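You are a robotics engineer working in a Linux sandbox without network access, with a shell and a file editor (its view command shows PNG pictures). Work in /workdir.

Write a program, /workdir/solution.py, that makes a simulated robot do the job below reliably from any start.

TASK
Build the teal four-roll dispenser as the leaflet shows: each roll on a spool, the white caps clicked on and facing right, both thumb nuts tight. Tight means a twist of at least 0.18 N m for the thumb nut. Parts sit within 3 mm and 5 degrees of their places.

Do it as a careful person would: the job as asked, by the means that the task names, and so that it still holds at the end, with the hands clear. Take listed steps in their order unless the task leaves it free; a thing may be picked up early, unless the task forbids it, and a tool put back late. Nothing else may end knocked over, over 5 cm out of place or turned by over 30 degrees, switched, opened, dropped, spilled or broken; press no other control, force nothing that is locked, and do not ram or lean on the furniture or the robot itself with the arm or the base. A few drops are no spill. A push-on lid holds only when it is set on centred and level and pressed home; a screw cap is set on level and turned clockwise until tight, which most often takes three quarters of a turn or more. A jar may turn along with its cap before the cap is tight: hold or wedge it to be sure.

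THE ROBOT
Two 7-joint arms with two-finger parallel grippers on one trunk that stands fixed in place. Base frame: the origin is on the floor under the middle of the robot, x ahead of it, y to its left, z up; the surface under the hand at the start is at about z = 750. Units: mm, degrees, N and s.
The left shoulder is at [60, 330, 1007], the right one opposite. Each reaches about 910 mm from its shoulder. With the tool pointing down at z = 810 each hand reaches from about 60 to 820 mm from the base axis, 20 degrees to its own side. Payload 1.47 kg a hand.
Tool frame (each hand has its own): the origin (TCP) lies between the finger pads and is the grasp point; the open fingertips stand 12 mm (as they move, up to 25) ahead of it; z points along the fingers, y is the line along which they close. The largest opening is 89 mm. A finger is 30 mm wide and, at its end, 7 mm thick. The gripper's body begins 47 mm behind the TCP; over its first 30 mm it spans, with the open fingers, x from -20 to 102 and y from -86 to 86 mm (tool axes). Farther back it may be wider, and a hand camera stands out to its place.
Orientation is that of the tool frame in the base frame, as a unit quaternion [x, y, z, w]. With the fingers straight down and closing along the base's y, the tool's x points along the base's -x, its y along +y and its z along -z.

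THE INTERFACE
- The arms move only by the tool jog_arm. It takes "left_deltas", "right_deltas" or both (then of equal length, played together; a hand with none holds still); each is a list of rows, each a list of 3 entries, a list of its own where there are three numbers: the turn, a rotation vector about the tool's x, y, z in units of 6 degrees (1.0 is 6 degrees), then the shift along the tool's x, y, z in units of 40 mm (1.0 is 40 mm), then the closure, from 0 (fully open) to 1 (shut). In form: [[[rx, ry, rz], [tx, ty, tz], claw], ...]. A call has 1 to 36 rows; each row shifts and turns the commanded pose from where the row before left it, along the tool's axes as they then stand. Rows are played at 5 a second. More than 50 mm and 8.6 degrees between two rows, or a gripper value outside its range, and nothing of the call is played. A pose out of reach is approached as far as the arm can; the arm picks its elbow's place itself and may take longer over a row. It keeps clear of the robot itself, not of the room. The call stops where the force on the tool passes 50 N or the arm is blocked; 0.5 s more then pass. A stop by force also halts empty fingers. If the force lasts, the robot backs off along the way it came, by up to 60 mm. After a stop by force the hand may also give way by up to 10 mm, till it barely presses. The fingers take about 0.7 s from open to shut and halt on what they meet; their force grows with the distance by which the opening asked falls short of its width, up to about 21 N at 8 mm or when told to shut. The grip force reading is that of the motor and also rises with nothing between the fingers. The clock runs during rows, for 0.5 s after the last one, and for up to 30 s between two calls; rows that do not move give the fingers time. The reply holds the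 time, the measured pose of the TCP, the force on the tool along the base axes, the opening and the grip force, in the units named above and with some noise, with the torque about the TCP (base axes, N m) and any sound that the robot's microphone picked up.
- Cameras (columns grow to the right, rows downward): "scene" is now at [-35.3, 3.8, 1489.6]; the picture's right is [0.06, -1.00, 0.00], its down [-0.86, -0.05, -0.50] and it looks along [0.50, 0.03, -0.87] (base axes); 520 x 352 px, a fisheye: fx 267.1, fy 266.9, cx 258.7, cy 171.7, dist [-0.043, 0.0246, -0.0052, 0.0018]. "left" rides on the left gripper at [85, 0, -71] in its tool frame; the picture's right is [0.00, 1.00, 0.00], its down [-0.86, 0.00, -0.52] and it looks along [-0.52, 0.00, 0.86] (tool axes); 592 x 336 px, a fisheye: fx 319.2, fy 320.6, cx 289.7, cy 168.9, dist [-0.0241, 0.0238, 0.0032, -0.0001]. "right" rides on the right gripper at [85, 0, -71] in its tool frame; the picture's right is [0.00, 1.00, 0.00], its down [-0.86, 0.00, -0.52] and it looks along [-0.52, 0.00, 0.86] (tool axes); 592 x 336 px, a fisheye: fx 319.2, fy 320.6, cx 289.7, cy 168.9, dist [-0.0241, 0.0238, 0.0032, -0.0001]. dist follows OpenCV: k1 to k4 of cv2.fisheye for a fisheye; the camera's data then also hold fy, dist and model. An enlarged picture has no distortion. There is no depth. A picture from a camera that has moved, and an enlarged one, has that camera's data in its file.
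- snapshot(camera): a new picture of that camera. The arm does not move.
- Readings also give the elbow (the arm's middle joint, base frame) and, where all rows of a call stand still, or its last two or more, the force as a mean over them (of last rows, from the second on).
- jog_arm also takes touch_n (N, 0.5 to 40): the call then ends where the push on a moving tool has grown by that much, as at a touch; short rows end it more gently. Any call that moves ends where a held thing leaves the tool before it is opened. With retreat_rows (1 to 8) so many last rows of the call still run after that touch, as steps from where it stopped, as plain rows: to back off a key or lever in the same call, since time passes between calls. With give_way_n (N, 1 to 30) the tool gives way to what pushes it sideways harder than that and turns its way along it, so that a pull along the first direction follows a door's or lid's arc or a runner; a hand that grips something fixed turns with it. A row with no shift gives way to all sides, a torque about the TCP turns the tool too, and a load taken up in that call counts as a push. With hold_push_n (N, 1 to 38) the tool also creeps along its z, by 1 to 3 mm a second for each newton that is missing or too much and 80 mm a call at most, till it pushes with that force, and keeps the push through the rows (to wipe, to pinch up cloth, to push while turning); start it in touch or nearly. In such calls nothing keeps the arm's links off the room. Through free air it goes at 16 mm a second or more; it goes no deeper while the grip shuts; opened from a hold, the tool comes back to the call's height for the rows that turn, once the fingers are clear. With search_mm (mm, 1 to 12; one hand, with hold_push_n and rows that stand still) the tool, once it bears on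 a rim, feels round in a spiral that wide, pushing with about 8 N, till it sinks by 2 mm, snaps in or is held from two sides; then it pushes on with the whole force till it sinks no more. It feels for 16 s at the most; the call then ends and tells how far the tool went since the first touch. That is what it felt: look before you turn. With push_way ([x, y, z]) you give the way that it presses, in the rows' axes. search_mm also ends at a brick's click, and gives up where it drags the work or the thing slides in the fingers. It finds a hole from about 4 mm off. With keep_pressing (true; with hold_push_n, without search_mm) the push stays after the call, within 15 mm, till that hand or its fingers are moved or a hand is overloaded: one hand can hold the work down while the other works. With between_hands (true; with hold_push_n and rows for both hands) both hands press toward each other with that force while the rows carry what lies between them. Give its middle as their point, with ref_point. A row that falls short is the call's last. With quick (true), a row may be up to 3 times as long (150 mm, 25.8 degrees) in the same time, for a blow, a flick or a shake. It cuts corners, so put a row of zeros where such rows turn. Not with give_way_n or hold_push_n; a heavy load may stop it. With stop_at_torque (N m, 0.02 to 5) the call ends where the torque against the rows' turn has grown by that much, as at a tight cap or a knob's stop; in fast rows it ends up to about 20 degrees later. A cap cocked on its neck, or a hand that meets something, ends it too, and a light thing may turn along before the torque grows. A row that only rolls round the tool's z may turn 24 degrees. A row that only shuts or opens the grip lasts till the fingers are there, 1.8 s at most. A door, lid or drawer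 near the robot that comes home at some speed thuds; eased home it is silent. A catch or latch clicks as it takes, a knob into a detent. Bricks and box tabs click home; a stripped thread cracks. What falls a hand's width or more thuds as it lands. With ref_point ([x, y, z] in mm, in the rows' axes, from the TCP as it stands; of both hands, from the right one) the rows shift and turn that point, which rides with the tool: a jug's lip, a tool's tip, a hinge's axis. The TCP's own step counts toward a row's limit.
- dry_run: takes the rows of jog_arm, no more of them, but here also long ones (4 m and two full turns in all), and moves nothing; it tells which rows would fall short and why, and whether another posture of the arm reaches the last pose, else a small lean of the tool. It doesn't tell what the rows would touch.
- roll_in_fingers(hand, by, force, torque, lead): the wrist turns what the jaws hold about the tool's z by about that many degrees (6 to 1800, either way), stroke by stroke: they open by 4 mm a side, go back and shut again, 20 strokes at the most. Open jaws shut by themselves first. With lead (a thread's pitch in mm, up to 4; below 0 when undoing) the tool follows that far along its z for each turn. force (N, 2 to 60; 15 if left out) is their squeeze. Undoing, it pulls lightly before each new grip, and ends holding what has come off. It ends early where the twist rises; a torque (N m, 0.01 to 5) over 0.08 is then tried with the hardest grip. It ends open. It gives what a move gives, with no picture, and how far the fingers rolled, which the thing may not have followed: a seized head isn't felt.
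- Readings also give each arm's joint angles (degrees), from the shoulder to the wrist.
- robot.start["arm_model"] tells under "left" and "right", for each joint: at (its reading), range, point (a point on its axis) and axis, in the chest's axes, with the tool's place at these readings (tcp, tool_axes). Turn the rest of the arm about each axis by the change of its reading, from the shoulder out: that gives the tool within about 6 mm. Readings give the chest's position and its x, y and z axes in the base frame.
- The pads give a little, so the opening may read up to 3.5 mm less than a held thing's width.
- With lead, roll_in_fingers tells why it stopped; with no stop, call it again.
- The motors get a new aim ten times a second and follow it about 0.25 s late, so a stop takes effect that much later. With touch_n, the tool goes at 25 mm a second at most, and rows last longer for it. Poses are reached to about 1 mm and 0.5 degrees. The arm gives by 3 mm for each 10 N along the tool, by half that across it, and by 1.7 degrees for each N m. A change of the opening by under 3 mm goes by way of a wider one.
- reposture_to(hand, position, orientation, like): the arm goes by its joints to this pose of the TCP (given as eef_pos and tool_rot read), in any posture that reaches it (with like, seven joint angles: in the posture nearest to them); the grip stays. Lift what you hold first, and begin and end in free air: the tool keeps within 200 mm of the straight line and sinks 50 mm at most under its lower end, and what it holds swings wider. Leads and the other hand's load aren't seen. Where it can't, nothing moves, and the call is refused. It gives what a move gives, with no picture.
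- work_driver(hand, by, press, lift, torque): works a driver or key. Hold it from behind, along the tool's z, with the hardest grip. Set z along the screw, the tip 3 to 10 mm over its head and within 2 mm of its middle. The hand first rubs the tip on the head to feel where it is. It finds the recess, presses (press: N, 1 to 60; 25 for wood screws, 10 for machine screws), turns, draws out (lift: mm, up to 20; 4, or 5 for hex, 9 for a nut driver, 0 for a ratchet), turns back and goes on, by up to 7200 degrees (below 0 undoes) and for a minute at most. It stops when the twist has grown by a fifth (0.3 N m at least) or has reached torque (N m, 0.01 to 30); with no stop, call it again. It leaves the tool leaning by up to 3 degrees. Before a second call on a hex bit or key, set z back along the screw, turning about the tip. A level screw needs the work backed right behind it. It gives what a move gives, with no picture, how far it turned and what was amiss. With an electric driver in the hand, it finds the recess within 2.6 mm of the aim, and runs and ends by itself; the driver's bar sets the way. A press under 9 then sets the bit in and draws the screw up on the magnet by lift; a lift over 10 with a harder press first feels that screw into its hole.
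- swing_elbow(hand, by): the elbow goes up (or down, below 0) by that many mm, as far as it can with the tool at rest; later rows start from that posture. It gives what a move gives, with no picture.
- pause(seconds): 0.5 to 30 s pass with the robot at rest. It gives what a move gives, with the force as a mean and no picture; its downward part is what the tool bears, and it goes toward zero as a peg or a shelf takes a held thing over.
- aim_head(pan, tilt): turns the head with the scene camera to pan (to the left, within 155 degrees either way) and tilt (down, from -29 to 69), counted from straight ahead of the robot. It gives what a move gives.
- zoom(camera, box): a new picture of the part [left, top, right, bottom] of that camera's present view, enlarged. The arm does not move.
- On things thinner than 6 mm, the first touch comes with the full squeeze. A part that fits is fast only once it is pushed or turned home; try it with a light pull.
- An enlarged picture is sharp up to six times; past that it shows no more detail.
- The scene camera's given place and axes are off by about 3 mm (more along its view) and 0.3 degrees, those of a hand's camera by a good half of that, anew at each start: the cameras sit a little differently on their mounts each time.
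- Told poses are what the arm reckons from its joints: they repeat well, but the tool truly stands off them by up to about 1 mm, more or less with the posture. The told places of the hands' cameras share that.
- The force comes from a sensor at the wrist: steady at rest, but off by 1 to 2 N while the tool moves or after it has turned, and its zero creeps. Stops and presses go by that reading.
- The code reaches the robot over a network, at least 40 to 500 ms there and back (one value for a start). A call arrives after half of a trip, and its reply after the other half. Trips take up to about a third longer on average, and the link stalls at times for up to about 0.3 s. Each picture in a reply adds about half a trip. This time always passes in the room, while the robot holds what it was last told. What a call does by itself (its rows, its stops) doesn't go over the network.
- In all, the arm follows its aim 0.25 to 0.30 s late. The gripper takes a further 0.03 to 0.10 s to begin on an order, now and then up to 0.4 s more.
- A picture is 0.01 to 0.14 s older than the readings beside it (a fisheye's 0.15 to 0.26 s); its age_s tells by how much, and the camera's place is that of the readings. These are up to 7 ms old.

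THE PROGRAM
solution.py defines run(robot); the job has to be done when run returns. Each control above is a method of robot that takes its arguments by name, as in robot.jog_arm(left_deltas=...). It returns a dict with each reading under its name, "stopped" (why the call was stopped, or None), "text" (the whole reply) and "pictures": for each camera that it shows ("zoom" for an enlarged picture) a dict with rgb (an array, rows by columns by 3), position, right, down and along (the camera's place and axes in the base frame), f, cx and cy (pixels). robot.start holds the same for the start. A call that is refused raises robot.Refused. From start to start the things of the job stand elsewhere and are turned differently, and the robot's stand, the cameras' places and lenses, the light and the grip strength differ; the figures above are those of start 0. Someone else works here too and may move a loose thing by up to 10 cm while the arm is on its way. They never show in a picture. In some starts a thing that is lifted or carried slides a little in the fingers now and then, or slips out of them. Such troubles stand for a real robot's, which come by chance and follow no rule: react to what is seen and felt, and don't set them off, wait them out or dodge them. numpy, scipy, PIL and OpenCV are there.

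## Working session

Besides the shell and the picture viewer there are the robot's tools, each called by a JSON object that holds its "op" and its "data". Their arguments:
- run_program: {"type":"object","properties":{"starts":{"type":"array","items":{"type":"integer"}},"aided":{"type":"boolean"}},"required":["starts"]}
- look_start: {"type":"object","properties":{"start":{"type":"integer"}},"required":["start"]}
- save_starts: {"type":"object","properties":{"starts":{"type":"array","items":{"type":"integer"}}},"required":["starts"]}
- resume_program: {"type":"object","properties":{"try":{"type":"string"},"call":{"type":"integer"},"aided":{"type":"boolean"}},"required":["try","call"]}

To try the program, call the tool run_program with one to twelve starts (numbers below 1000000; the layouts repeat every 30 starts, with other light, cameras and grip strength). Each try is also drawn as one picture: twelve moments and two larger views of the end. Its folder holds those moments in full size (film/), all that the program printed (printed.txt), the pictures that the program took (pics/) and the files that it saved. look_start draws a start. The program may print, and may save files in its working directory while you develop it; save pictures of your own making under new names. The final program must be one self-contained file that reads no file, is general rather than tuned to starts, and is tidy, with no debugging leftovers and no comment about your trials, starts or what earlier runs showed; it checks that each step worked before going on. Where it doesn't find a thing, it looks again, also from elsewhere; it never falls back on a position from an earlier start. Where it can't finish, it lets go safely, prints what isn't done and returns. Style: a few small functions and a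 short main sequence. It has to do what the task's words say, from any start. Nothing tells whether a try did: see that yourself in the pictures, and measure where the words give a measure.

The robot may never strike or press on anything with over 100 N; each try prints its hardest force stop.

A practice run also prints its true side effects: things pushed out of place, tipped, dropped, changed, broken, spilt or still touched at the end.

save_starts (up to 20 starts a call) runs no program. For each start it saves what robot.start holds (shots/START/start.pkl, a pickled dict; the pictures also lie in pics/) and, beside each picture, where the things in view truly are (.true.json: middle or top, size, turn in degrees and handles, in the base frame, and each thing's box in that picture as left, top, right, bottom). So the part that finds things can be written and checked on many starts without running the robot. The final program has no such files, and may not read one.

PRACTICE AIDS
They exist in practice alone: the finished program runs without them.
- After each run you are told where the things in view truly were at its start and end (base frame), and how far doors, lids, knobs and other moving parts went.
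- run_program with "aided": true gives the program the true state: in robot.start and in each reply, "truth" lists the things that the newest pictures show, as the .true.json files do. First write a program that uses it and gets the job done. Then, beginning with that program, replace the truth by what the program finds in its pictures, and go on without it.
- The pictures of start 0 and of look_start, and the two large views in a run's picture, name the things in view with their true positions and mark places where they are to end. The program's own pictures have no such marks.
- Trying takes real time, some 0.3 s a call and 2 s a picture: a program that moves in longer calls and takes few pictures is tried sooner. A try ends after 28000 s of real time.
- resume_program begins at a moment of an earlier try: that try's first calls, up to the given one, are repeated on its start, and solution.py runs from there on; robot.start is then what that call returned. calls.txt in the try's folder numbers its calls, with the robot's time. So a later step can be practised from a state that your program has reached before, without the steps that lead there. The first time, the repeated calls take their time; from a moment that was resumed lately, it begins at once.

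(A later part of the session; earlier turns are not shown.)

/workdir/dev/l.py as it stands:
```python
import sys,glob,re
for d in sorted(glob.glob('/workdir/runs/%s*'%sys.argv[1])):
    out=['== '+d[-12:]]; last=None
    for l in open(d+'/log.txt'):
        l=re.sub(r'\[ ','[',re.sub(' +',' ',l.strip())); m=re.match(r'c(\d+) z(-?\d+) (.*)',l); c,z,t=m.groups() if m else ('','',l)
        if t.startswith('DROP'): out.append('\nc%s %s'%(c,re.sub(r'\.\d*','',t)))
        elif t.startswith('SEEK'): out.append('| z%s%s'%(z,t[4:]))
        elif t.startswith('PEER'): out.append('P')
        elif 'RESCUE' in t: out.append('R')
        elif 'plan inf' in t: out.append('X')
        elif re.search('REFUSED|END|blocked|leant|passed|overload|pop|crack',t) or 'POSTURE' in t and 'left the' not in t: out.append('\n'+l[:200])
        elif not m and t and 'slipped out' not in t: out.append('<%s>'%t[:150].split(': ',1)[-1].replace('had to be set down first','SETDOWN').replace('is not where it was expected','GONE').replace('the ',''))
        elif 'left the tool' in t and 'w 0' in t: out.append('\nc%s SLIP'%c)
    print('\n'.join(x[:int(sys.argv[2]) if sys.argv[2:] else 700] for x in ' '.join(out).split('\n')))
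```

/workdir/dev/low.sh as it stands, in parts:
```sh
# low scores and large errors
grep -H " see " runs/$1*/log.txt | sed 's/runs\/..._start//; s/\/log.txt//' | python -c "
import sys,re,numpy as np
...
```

{"op": "run_program", "data": {"starts": [1017,1014,1020,1021,1012,1004], "aided": true}}

```text
start 1017: the program ran to its end; ended at 346 s after 201 calls; force stops 0; side effects: none; picture: runs/056_start1017/film.png
truly, at the start (base frame, mm): reel support middle [762.0, -122.0, 785.0], turned 180.0 degrees; reel support middle [720.0, -122.0, 785.0], turned 180.0 degrees; reel support middle [678.0, -122.0, 785.0], turned 180.0 degrees; tape spool middle [640.0, 133.0, 771.0], turned 180.0 degrees; orange tape roll middle [693.0, -29.0, 759.0], turned 165.0 degrees; tape spool middle [570.0, 133.0, 771.0], turned -180.0 degrees; green tape roll middle [335.0, 134.0, 759.0], turned 128.0 degrees; tape spool middle [500.0, 133.0, 771.0], turned -180.0 degrees; cream tape roll middle [750.0, 114.0, 759.0], turned -112.0 degrees; tape spool middle [430.0, 133.0, 771.0], turned -180.0 degrees; blue tape roll middle [804.0, -35.0, 759.0], turned 145.0 degrees; tear plate middle [533.0, 61.0, 764.0], turned -175.0 degrees; spool cap middle [323.0, 43.0, 765.0], turned -180.0 degrees; spool cap middle [323.0, -27.0, 765.0], turned 180.0 degrees; spool cap middle [323.0, -97.0, 765.0], turned 180.0 degrees; spool cap middle [323.0, -167.0, 765.0], turned -180.0 degrees
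truly, at the end (base frame, mm): reel support middle [492.0, -109.0, 787.0], turned -179.0 degrees; reel support middle [578.0, -109.0, 787.0], turned 180.0 degrees; reel support middle [535.0, -109.0, 787.0], turned -180.0 degrees; tape spool middle [640.0, 132.0, 771.0], turned -175.0 degrees; orange tape roll middle [641.0, 133.0, 775.0], turned 140.0 degrees; tape spool middle [570.0, 133.0, 771.0], turned -180.0 degrees; green tape roll middle [335.0, 134.0, 759.0], turned 128.0 degrees; tape spool middle [500.0, 133.0, 771.0], turned -180.0 degrees; cream tape roll middle [750.0, 114.0, 759.0], turned -112.0 degrees; tape spool middle [430.0, 133.0, 771.0], turned -180.0 degrees; blue tape roll middle [804.0, -35.0, 759.0], turned 145.0 degrees; tear plate middle [533.0, 61.0, 764.0], turned -175.0 degrees; spool cap middle [323.0, 43.0, 765.0], turned -180.0 degrees; spool cap middle [323.0, -27.0, 765.0], turned 180.0 degrees; spool cap middle [640.0, 132.0, 786.0], turned -107.0 degrees; spool cap middle [323.0, -167.0, 765.0], turned -180.0 degrees

start 1014: the program ran to its end; ended at 954 s after 474 calls; force stops 0; side effects: none; picture: runs/056_start1014/film.png
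truly, at the start (base frame, mm): reel support middle [762.0, -122.0, 785.0], turned 180.0 degrees; reel support middle [720.0, -122.0, 785.0], turned 180.0 degrees; reel support middle [678.0, -122.0, 785.0], turned 180.0 degrees; tape spool middle [640.0, 133.0, 771.0], turned 180.0 degrees; orange tape roll middle [685.0, 40.0, 759.0], turned 180.0 degrees; tape spool middle [559.0, 176.0, 765.0], turned 0.0 degrees; green tape roll middle [340.0, 143.0, 759.0], turned -178.0 degrees; tape spool middle [500.0, 133.0, 771.0], turned 180.0 degrees; cream tape roll middle [786.0, 83.0, 759.0], turned 94.0 degrees; tape spool middle [430.0, 133.0, 771.0], turned 180.0 degrees; blue tape roll middle [766.0, -10.0, 759.0], turned 90.0 degrees; tear plate middle [531.0, 58.0, 764.0], turned 178.0 degrees; spool cap middle [323.0, 43.0, 765.0], turned 180.0 degrees; spool cap middle [323.0, -27.0, 765.0], turned 180.0 degrees; spool cap middle [323.0, -97.0, 765.0], turned 180.0 degrees; spool cap middle [323.0, -167.0, 765.0], turned 180.0 degrees
truly, at the end (base frame, mm): reel support middle [397.0, 32.0, 757.0], turned 50.0 degrees; reel support middle [578.0, -109.0, 787.0], turned -180.0 degrees; reel support middle [535.0, -109.0, 787.0], turned 180.0 degrees; tape spool middle [640.0, 133.0, 771.0], turned 180.0 degrees; orange tape roll middle [685.0, 40.0, 759.0], turned 180.0 degrees; tape spool middle [559.0, 176.0, 765.0], turned 0.0 degrees; green tape roll middle [340.0, 143.0, 759.0], turned -178.0 degrees; tape spool middle [500.0, 133.0, 771.0], turned 180.0 degrees; cream tape roll middle [786.0, 83.0, 759.0], turned 94.0 degrees; tape spool middle [430.0, 133.0, 771.0], turned 180.0 degrees; blue tape roll middle [766.0, -10.0, 759.0], turned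 90.0 degrees; tear plate middle [531.0, 58.0, 764.0], turned 178.0 degrees; spool cap middle [323.0, 43.0, 765.0], turned 180.0 degrees; spool cap middle [323.0, -27.0, 765.0], turned 180.0 degrees; spool cap middle [323.0, -97.0, 765.0], turned 180.0 degrees; spool cap middle [323.0, -167.0, 765.0], turned 180.0 degrees

start 1020: the program ran to its end; ended at 404 s after 248 calls; force stops 0; side effects: none; picture: runs/056_start1020/film.png
truly, at the start (base frame, mm): reel support middle [762.0, -122.0, 785.0], turned 180.0 degrees; reel support middle [720.0, -122.0, 785.0], turned 180.0 degrees; reel support middle [678.0, -122.0, 785.0], turned 180.0 degrees; tape spool middle [640.0, 133.0, 771.0], turned 180.0 degrees; orange tape roll middle [708.0, -33.0, 759.0], turned 180.0 degrees; tape spool middle [570.0, 133.0, 771.0], turned 180.0 degrees; green tape roll middle [298.0, 154.0, 759.0], turned -84.0 degrees; tape spool middle [497.0, 165.0, 765.0], turned 69.0 degrees; cream tape roll middle [817.0, 111.0, 759.0], turned -124.0 degrees; tape spool middle [430.0, 133.0, 771.0], turned 180.0 degrees; blue tape roll middle [794.0, -39.0, 759.0], turned -103.0 degrees; tear plate middle [533.0, 59.0, 764.0], turned 172.0 degrees; spool cap middle [323.0, 43.0, 765.0], turned 180.0 degrees; spool cap middle [323.0, -27.0, 765.0], turned 180.0 degrees; spool cap middle [323.0, -97.0, 765.0], turned 180.0 degrees; spool cap middle [299.0, -162.0, 761.0], turned -174.0 degrees
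truly, at the end (base frame, mm): reel support middle [492.0, -109.0, 787.0], turned -179.0 degrees; reel support middle [578.0, -109.0, 787.0], turned 180.0 degrees; reel support middle [535.0, -109.0, 787.0], turned -180.0 degrees; tape spool middle [640.0, 133.0, 771.0], turned -178.0 degrees; orange tape roll middle [640.0, 132.0, 775.0], turned 146.0 degrees; tape spool middle [570.0, 133.0, 771.0], turned 180.0 degrees; green tape roll middle [298.0, 154.0, 759.0], turned -84.0 degrees; tape spool middle [501.0, 133.0, 771.0], turned 36.0 degrees; cream tape roll middle [817.0, 111.0, 759.0], turned -124.0 degrees; tape spool middle [430.0, 133.0, 771.0], turned 180.0 degrees; blue tape roll middle [794.0, -39.0, 759.0], turned -103.0 degrees; tear plate middle [533.0, 59.0, 764.0], turned 172.0 degrees; spool cap middle [323.0, 43.0, 765.0], turned 180.0 degrees; spool cap middle [640.0, 133.0, 786.0], turned -153.0 degrees; spool cap middle [323.0, -97.0, 765.0], turned 180.0 degrees; spool cap middle [299.0, -162.0, 761.0], turned -174.0 degrees

start 1021: the program ran to its end; ended at 486 s after 249 calls; force stops 0; side effects: none; picture: runs/056_start1021/film.png
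truly, at the start (base frame, mm): reel support middle [762.0, -122.0, 785.0], turned 180.0 degrees; reel support middle [720.0, -122.0, 785.0], turned 180.0 degrees; reel support middle [678.0, -122.0, 785.0], turned 180.0 degrees; tape spool middle [652.0, 167.0, 765.0], turned 106.0 degrees; orange tape roll middle [700.0, 11.0, 759.0], turned 154.0 degrees; tape spool middle [570.0, 133.0, 771.0], turned 180.0 degrees; green tape roll middle [356.0, 124.0, 759.0], turned -179.0 degrees; tape spool middle [500.0, 133.0, 771.0], turned 180.0 degrees; cream tape roll middle [750.0, 125.0, 759.0], turned 14.0 degrees; tape spool middle [430.0, 133.0, 771.0], turned 180.0 degrees; blue tape roll middle [795.0, -20.0, 759.0], turned 55.0 degrees; tear plate middle [535.0, 61.0, 764.0], turned 180.0 degrees; spool cap middle [323.0, 43.0, 765.0], turned 180.0 degrees; spool cap middle [323.0, -27.0, 765.0], turned 180.0 degrees; spool cap middle [323.0, -97.0, 765.0], turned 180.0 degrees; spool cap middle [323.0, -167.0, 765.0], turned 180.0 degrees
truly, at the end (base frame, mm): reel support middle [492.0, -109.0, 787.0], turned -180.0 degrees; reel support middle [578.0, -109.0, 787.0], turned 180.0 degrees; reel support middle [535.0, -109.0, 787.0], turned 179.0 degrees; tape spool middle [640.0, 133.0, 771.0], turned 39.0 degrees; orange tape roll middle [641.0, 134.0, 775.0], turned 152.0 degrees; tape spool middle [570.0, 133.0, 771.0], turned 180.0 degrees; green tape roll middle [356.0, 124.0, 759.0], turned -179.0 degrees; tape spool middle [500.0, 133.0, 771.0], turned 180.0 degrees; cream tape roll middle [750.0, 125.0, 759.0], turned 14.0 degrees; tape spool middle [430.0, 133.0, 771.0], turned 180.0 degrees; blue tape roll middle [795.0, -20.0, 759.0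], turned 55.0 degrees; tear plate middle [535.0, 61.0, 764.0], turned 180.0 degrees; spool cap middle [323.0, 43.0, 765.0], turned 180.0 degrees; spool cap middle [640.0, 133.0, 786.0], turned -176.0 degrees; spool cap middle [323.0, -97.0, 765.0], turned 180.0 degrees; spool cap middle [323.0, -167.0, 765.0], turned 180.0 degrees

start 1012: the program ran to its end; ended at 449 s after 271 calls; force stops 0; side effects: none; picture: runs/056_start1012/film.png
truly, at the start (base frame, mm): reel support middle [762.0, -122.0, 785.0], turned 180.0 degrees; reel support middle [720.0, -122.0, 785.0], turned 180.0 degrees; reel support middle [678.0, -122.0, 785.0], turned 180.0 degrees; tape spool middle [646.0, 157.0, 767.0], turned 178.0 degrees; orange tape roll middle [691.0, -28.0, 759.0], turned -174.0 degrees; tape spool middle [570.0, 133.0, 771.0], turned -180.0 degrees; green tape roll middle [303.0, 136.0, 759.0], turned 149.0 degrees; tape spool middle [500.0, 133.0, 771.0], turned -180.0 degrees; cream tape roll middle [695.0, 72.0, 759.0], turned -179.0 degrees; tape spool middle [387.0, 100.0, 765.0], turned 179.0 degrees; blue tape roll middle [796.0, 75.0, 759.0], turned 125.0 degrees; tear plate middle [535.0, 61.0, 764.0], turned 180.0 degrees; spool cap middle [323.0, 43.0, 765.0], turned -180.0 degrees; spool cap middle [323.0, -27.0, 765.0], turned 180.0 degrees; spool cap middle [323.0, -97.0, 765.0], turned 180.0 degrees; spool cap middle [295.0, -179.0, 760.0], turned -11.0 degrees
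truly, at the end (base frame, mm): reel support middle [492.0, -109.0, 787.0], turned -179.0 degrees; reel support middle [578.0, -109.0, 787.0], turned -179.0 degrees; reel support middle [535.0, -109.0, 787.0], turned -180.0 degrees; tape spool middle [640.0, 132.0, 771.0], turned 145.0 degrees; orange tape roll middle [641.0, 132.0, 775.0], turned -36.0 degrees; tape spool middle [570.0, 133.0, 771.0], turned -180.0 degrees; green tape roll middle [303.0, 136.0, 759.0], turned 149.0 degrees; tape spool middle [500.0, 133.0, 771.0], turned -180.0 degrees; cream tape roll middle [695.0, 72.0, 759.0], turned -179.0 degrees; tape spool middle [430.0, 132.0, 771.0], turned 96.0 degrees; blue tape roll middle [796.0, 75.0, 759.0], turned 125.0 degrees; tear plate middle [535.0, 61.0, 764.0], turned 180.0 degrees; spool cap middle [323.0, 43.0, 765.0], turned -180.0 degrees; spool cap middle [323.0, -27.0, 765.0], turned 180.0 degrees; spool cap middle [640.0, 132.0, 786.0], turned -175.0 degrees; spool cap middle [295.0, -179.0, 760.0], turned -11.0 degrees

start 1004: the program ran to its end; ended at 456 s after 287 calls; force stops 0; side effects: none; picture: runs/056_start1004/film.png
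truly, at the start (base frame, mm): reel support middle [762.0, -222.0, 785.0], turned 180.0 degrees; reel support middle [720.0, -222.0, 785.0], turned 180.0 degrees; reel support middle [678.0, -222.0, 785.0], turned 180.0 degrees; tape spool middle [640.0, 33.0, 771.0], turned 180.0 degrees; orange tape roll middle [697.0, -79.0, 759.0], turned -170.0 degrees; tape spool middle [570.0, 33.0, 771.0], turned 180.0 degrees; green tape roll middle [336.0, 24.0, 759.0], turned 35.0 degrees; tape spool middle [503.0, 9.0, 767.0], turned -79.0 degrees; cream tape roll middle [790.0, 31.0, 759.0], turned 120.0 degrees; tape spool middle [426.0, 64.0, 766.0], turned -42.0 degrees; blue tape roll middle [806.0, -87.0, 759.0], turned 146.0 degrees; tear plate middle [535.0, -39.0, 764.0], turned 180.0 degrees; spool cap middle [323.0, -57.0, 765.0], turned 180.0 degrees; spool cap middle [323.0, -127.0, 765.0], turned 180.0 degrees; spool cap middle [323.0, -197.0, 765.0], turned 180.0 degrees; spool cap middle [315.0, -296.0, 761.0], turned -97.0 degrees
truly, at the end (base frame, mm): reel support middle [535.0, -209.0, 787.0], turned 180.0 degrees; reel support middle [578.0, -209.0, 787.0], turned 180.0 degrees; reel support middle [492.0, -209.0, 787.0], turned -179.0 degrees; tape spool middle [639.0, 33.0, 771.0], turned -174.0 degrees; orange tape roll middle [640.0, 32.0, 775.0], turned -175.0 degrees; tape spool middle [570.0, 33.0, 771.0], turned 180.0 degrees; green tape roll middle [336.0, 24.0, 759.0], turned 35.0 degrees; tape spool middle [501.0, 32.0, 771.0], turned -166.0 degrees; cream tape roll middle [790.0, 31.0, 759.0], turned 120.0 degrees; tape spool middle [430.0, 32.0, 771.0], turned 178.0 degrees; blue tape roll middle [806.0, -87.0, 759.0], turned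 146.0 degrees; tear plate middle [535.0, -39.0, 764.0], turned 180.0 degrees; spool cap middle [323.0, -57.0, 765.0], turned 180.0 degrees; spool cap middle [639.0, 33.0, 786.0], turned -132.0 degrees; spool cap middle [323.0, -197.0, 765.0], turned 180.0 degrees; spool cap middle [315.0, -296.0, 761.0], turned -97.0 degrees
```

```bash
cd /workdir && timeout 60 python dev/l.py 056 420; for s in 1017 1014 1020; do awk '/touch_n=6/{h=1} /target/{h=0} h&&/see support/' runs/056_start$s/log.txt | sed 's/  */ /g'; done
```

```text
== 56_start1004 
c145 DROP spool [422 52 800] | z23 spool 0.82 [438 63 770] t19 <The dispenser is built.> 
c287 z37 END t=456 cpu=89 mem=284MB
== 56_start1012 
c144 DROP spool [411 118 811] | z23 spool 0.79 [406 102 771] t19 <The dispenser is built.> 
c271 z36 END t=449 cpu=93 mem=289MB
== 56_start1014 
c112 SLIP | z21 support 0.71 [812 -97 756] t90 R R 
c147 SLIP | z25 support 0.76 [804 -136 760] t95 R R <fingers did not close on it> | z29 support 0.70 [833 -157 754] t89 R R <fingers met something on their way down> | z33 support 0.75 [834 -157 757] t90 R R <support had to be drawn into open first> | z37 support 0.69 [831 -155 754] t89 R R <fingers met something on their way down> | z41 support 0.74 [832 -155 756] t90 R R <fingers met something on their way down> | 
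c474 z54 END t=953 cpu=287 mem=295MB
== 56_start1017 <The dispenser is built.> 
c201 z25 END t=346 cpu=66 mem=294MB
== 56_start1020 
c144 DROP spool [494 149 800] | z23 spool 0.79 [489 172 770] t16 <The dispenser is built.> 
c248 z32 END t=404 cpu=84 mem=289MB
== 56_start1021 
c145 DROP spool [642 140 807] | z23 spool 0.82 [639 138 780] t0 <The dispenser is built.> 
c249 z34 END t=486 cpu=88 mem=298MB
c52 z9 see support 0.89 [ 580. -108.8 821.8] t0.1 moved [ 0.1 -1.5 -0.1] ERR [ 1. 0.2 -0.2] t0
c85 z13 see support 0.89 [ 536. -108.8 821.2] t0.2 moved [-0.1 -1.3 -0.1] ERR [ 1. 0.2 -0.8] t0
c121 z17 see support 0.93 [ 493.5 -108.3 821.8] t0.2 moved [-0.1 -1.1 -0.1] ERR [ 0.5 0.7 -0.2] t0
c50 z9 see support 0.85 [ 577.2 -112.1 820. ] t0.7 moved [-0.1 -1.6 -1.9] ERR [-0.8 -2.1 -2. ] t0
c83 z14 see support 0.78 [ 534.9 -111.1 812.3] t0.8 moved [ 0.3 -1.1 -8.5] ERR [-0.1 -1.1 -1.7] t0
c86 z15 see support 0.91 [ 534.4 -110.7 821.2] t0.1 moved [-0. -0.2 -0.1] ERR [-0.6 -1.7 -0.8] t1
c141 z22 see support 0.75 [812.5 -97.2 755.1] t90.3 moved [ 0.2 0.2 -1.4] ERR [-0.5 -0.2 -1.9] t90
c177 z26 see support 0.78 [ 803.5 -136. 761.1] t94.0 moved [-0.2 -0.4 1.1] ERR [-1.5 -1. -1.9] t94
c218 z30 see support 0.77 [ 832.8 -157.2 755.2] t87.8 moved [-0.2 -0.3 0.8] ERR [-1.2 -1.2 -1.8] t90
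c253 z34 see support 0.79 [ 832.9 -157.3 756.8] t88.1 moved [-0.6 -0.7 -0. ] ERR [-1.1 -1.3 -0.2] t90
c299 z38 see support 0.77 [ 831. -155.7 755.4] t87.9 moved [-0.3 -0.4 1.2] ERR [-1. -1.7 -1.6] t90
c335 z42 see support 0.80 [ 831. -155.6 756.3] t88.4 moved [-0.8 -0.7 -0.1] ERR [-1. -1.6 -0.7] t90
c371 z46 see support 0.79 [ 830.9 -155.6 756.2] t88.5 moved [-1.1 -0.5 -0.3] ERR [-1.1 -1.6 -0.8] t90
c417 z50 see support 0.79 [ 831.9 -155.6 755.2] t88.6 moved [-0.5 -0.1 0.9] ERR [-1.1 -1.6 -1.8] t90
c454 z54 see support 0.77 [ 833.8 -158.9 754.8] t90.2 moved [ 0.5 0.4 -2.3] ERR [-0.2 -0.9 -2.2] t90
c50 z9 see support 0.84 [ 577.7 -110.1 821.5] t0.0 moved [-0.1 0.4 -0.2] ERR [ 0.7 -0.1 0.5] t0
c83 z13 see support 0.90 [ 535.8 -110.1 821.7] t0.1 moved [-0.1 -0.4 -0. ] ERR [ 0.8 -1.1 -0.3] t0
c118 z17 see support 0.91 [ 493.6 -109.4 821.5] t0.2 moved [-0.1 0.2 -0. ] ERR [ 0.6 -1.4 -0.5] t0
```

```bash
cd /workdir && wc -l src/*.py && sed -n '/^c209/,$p' runs/056_start1014/log.txt | cut -c1-170 | head -150
```

```text
  154 src/a_geom.py
  236 src/b_kit.py
  247 src/c_vision.py
  214 src/d_arm.py
  520 src/e_bench.py
  116 src/f_job.py
 1487 total
```

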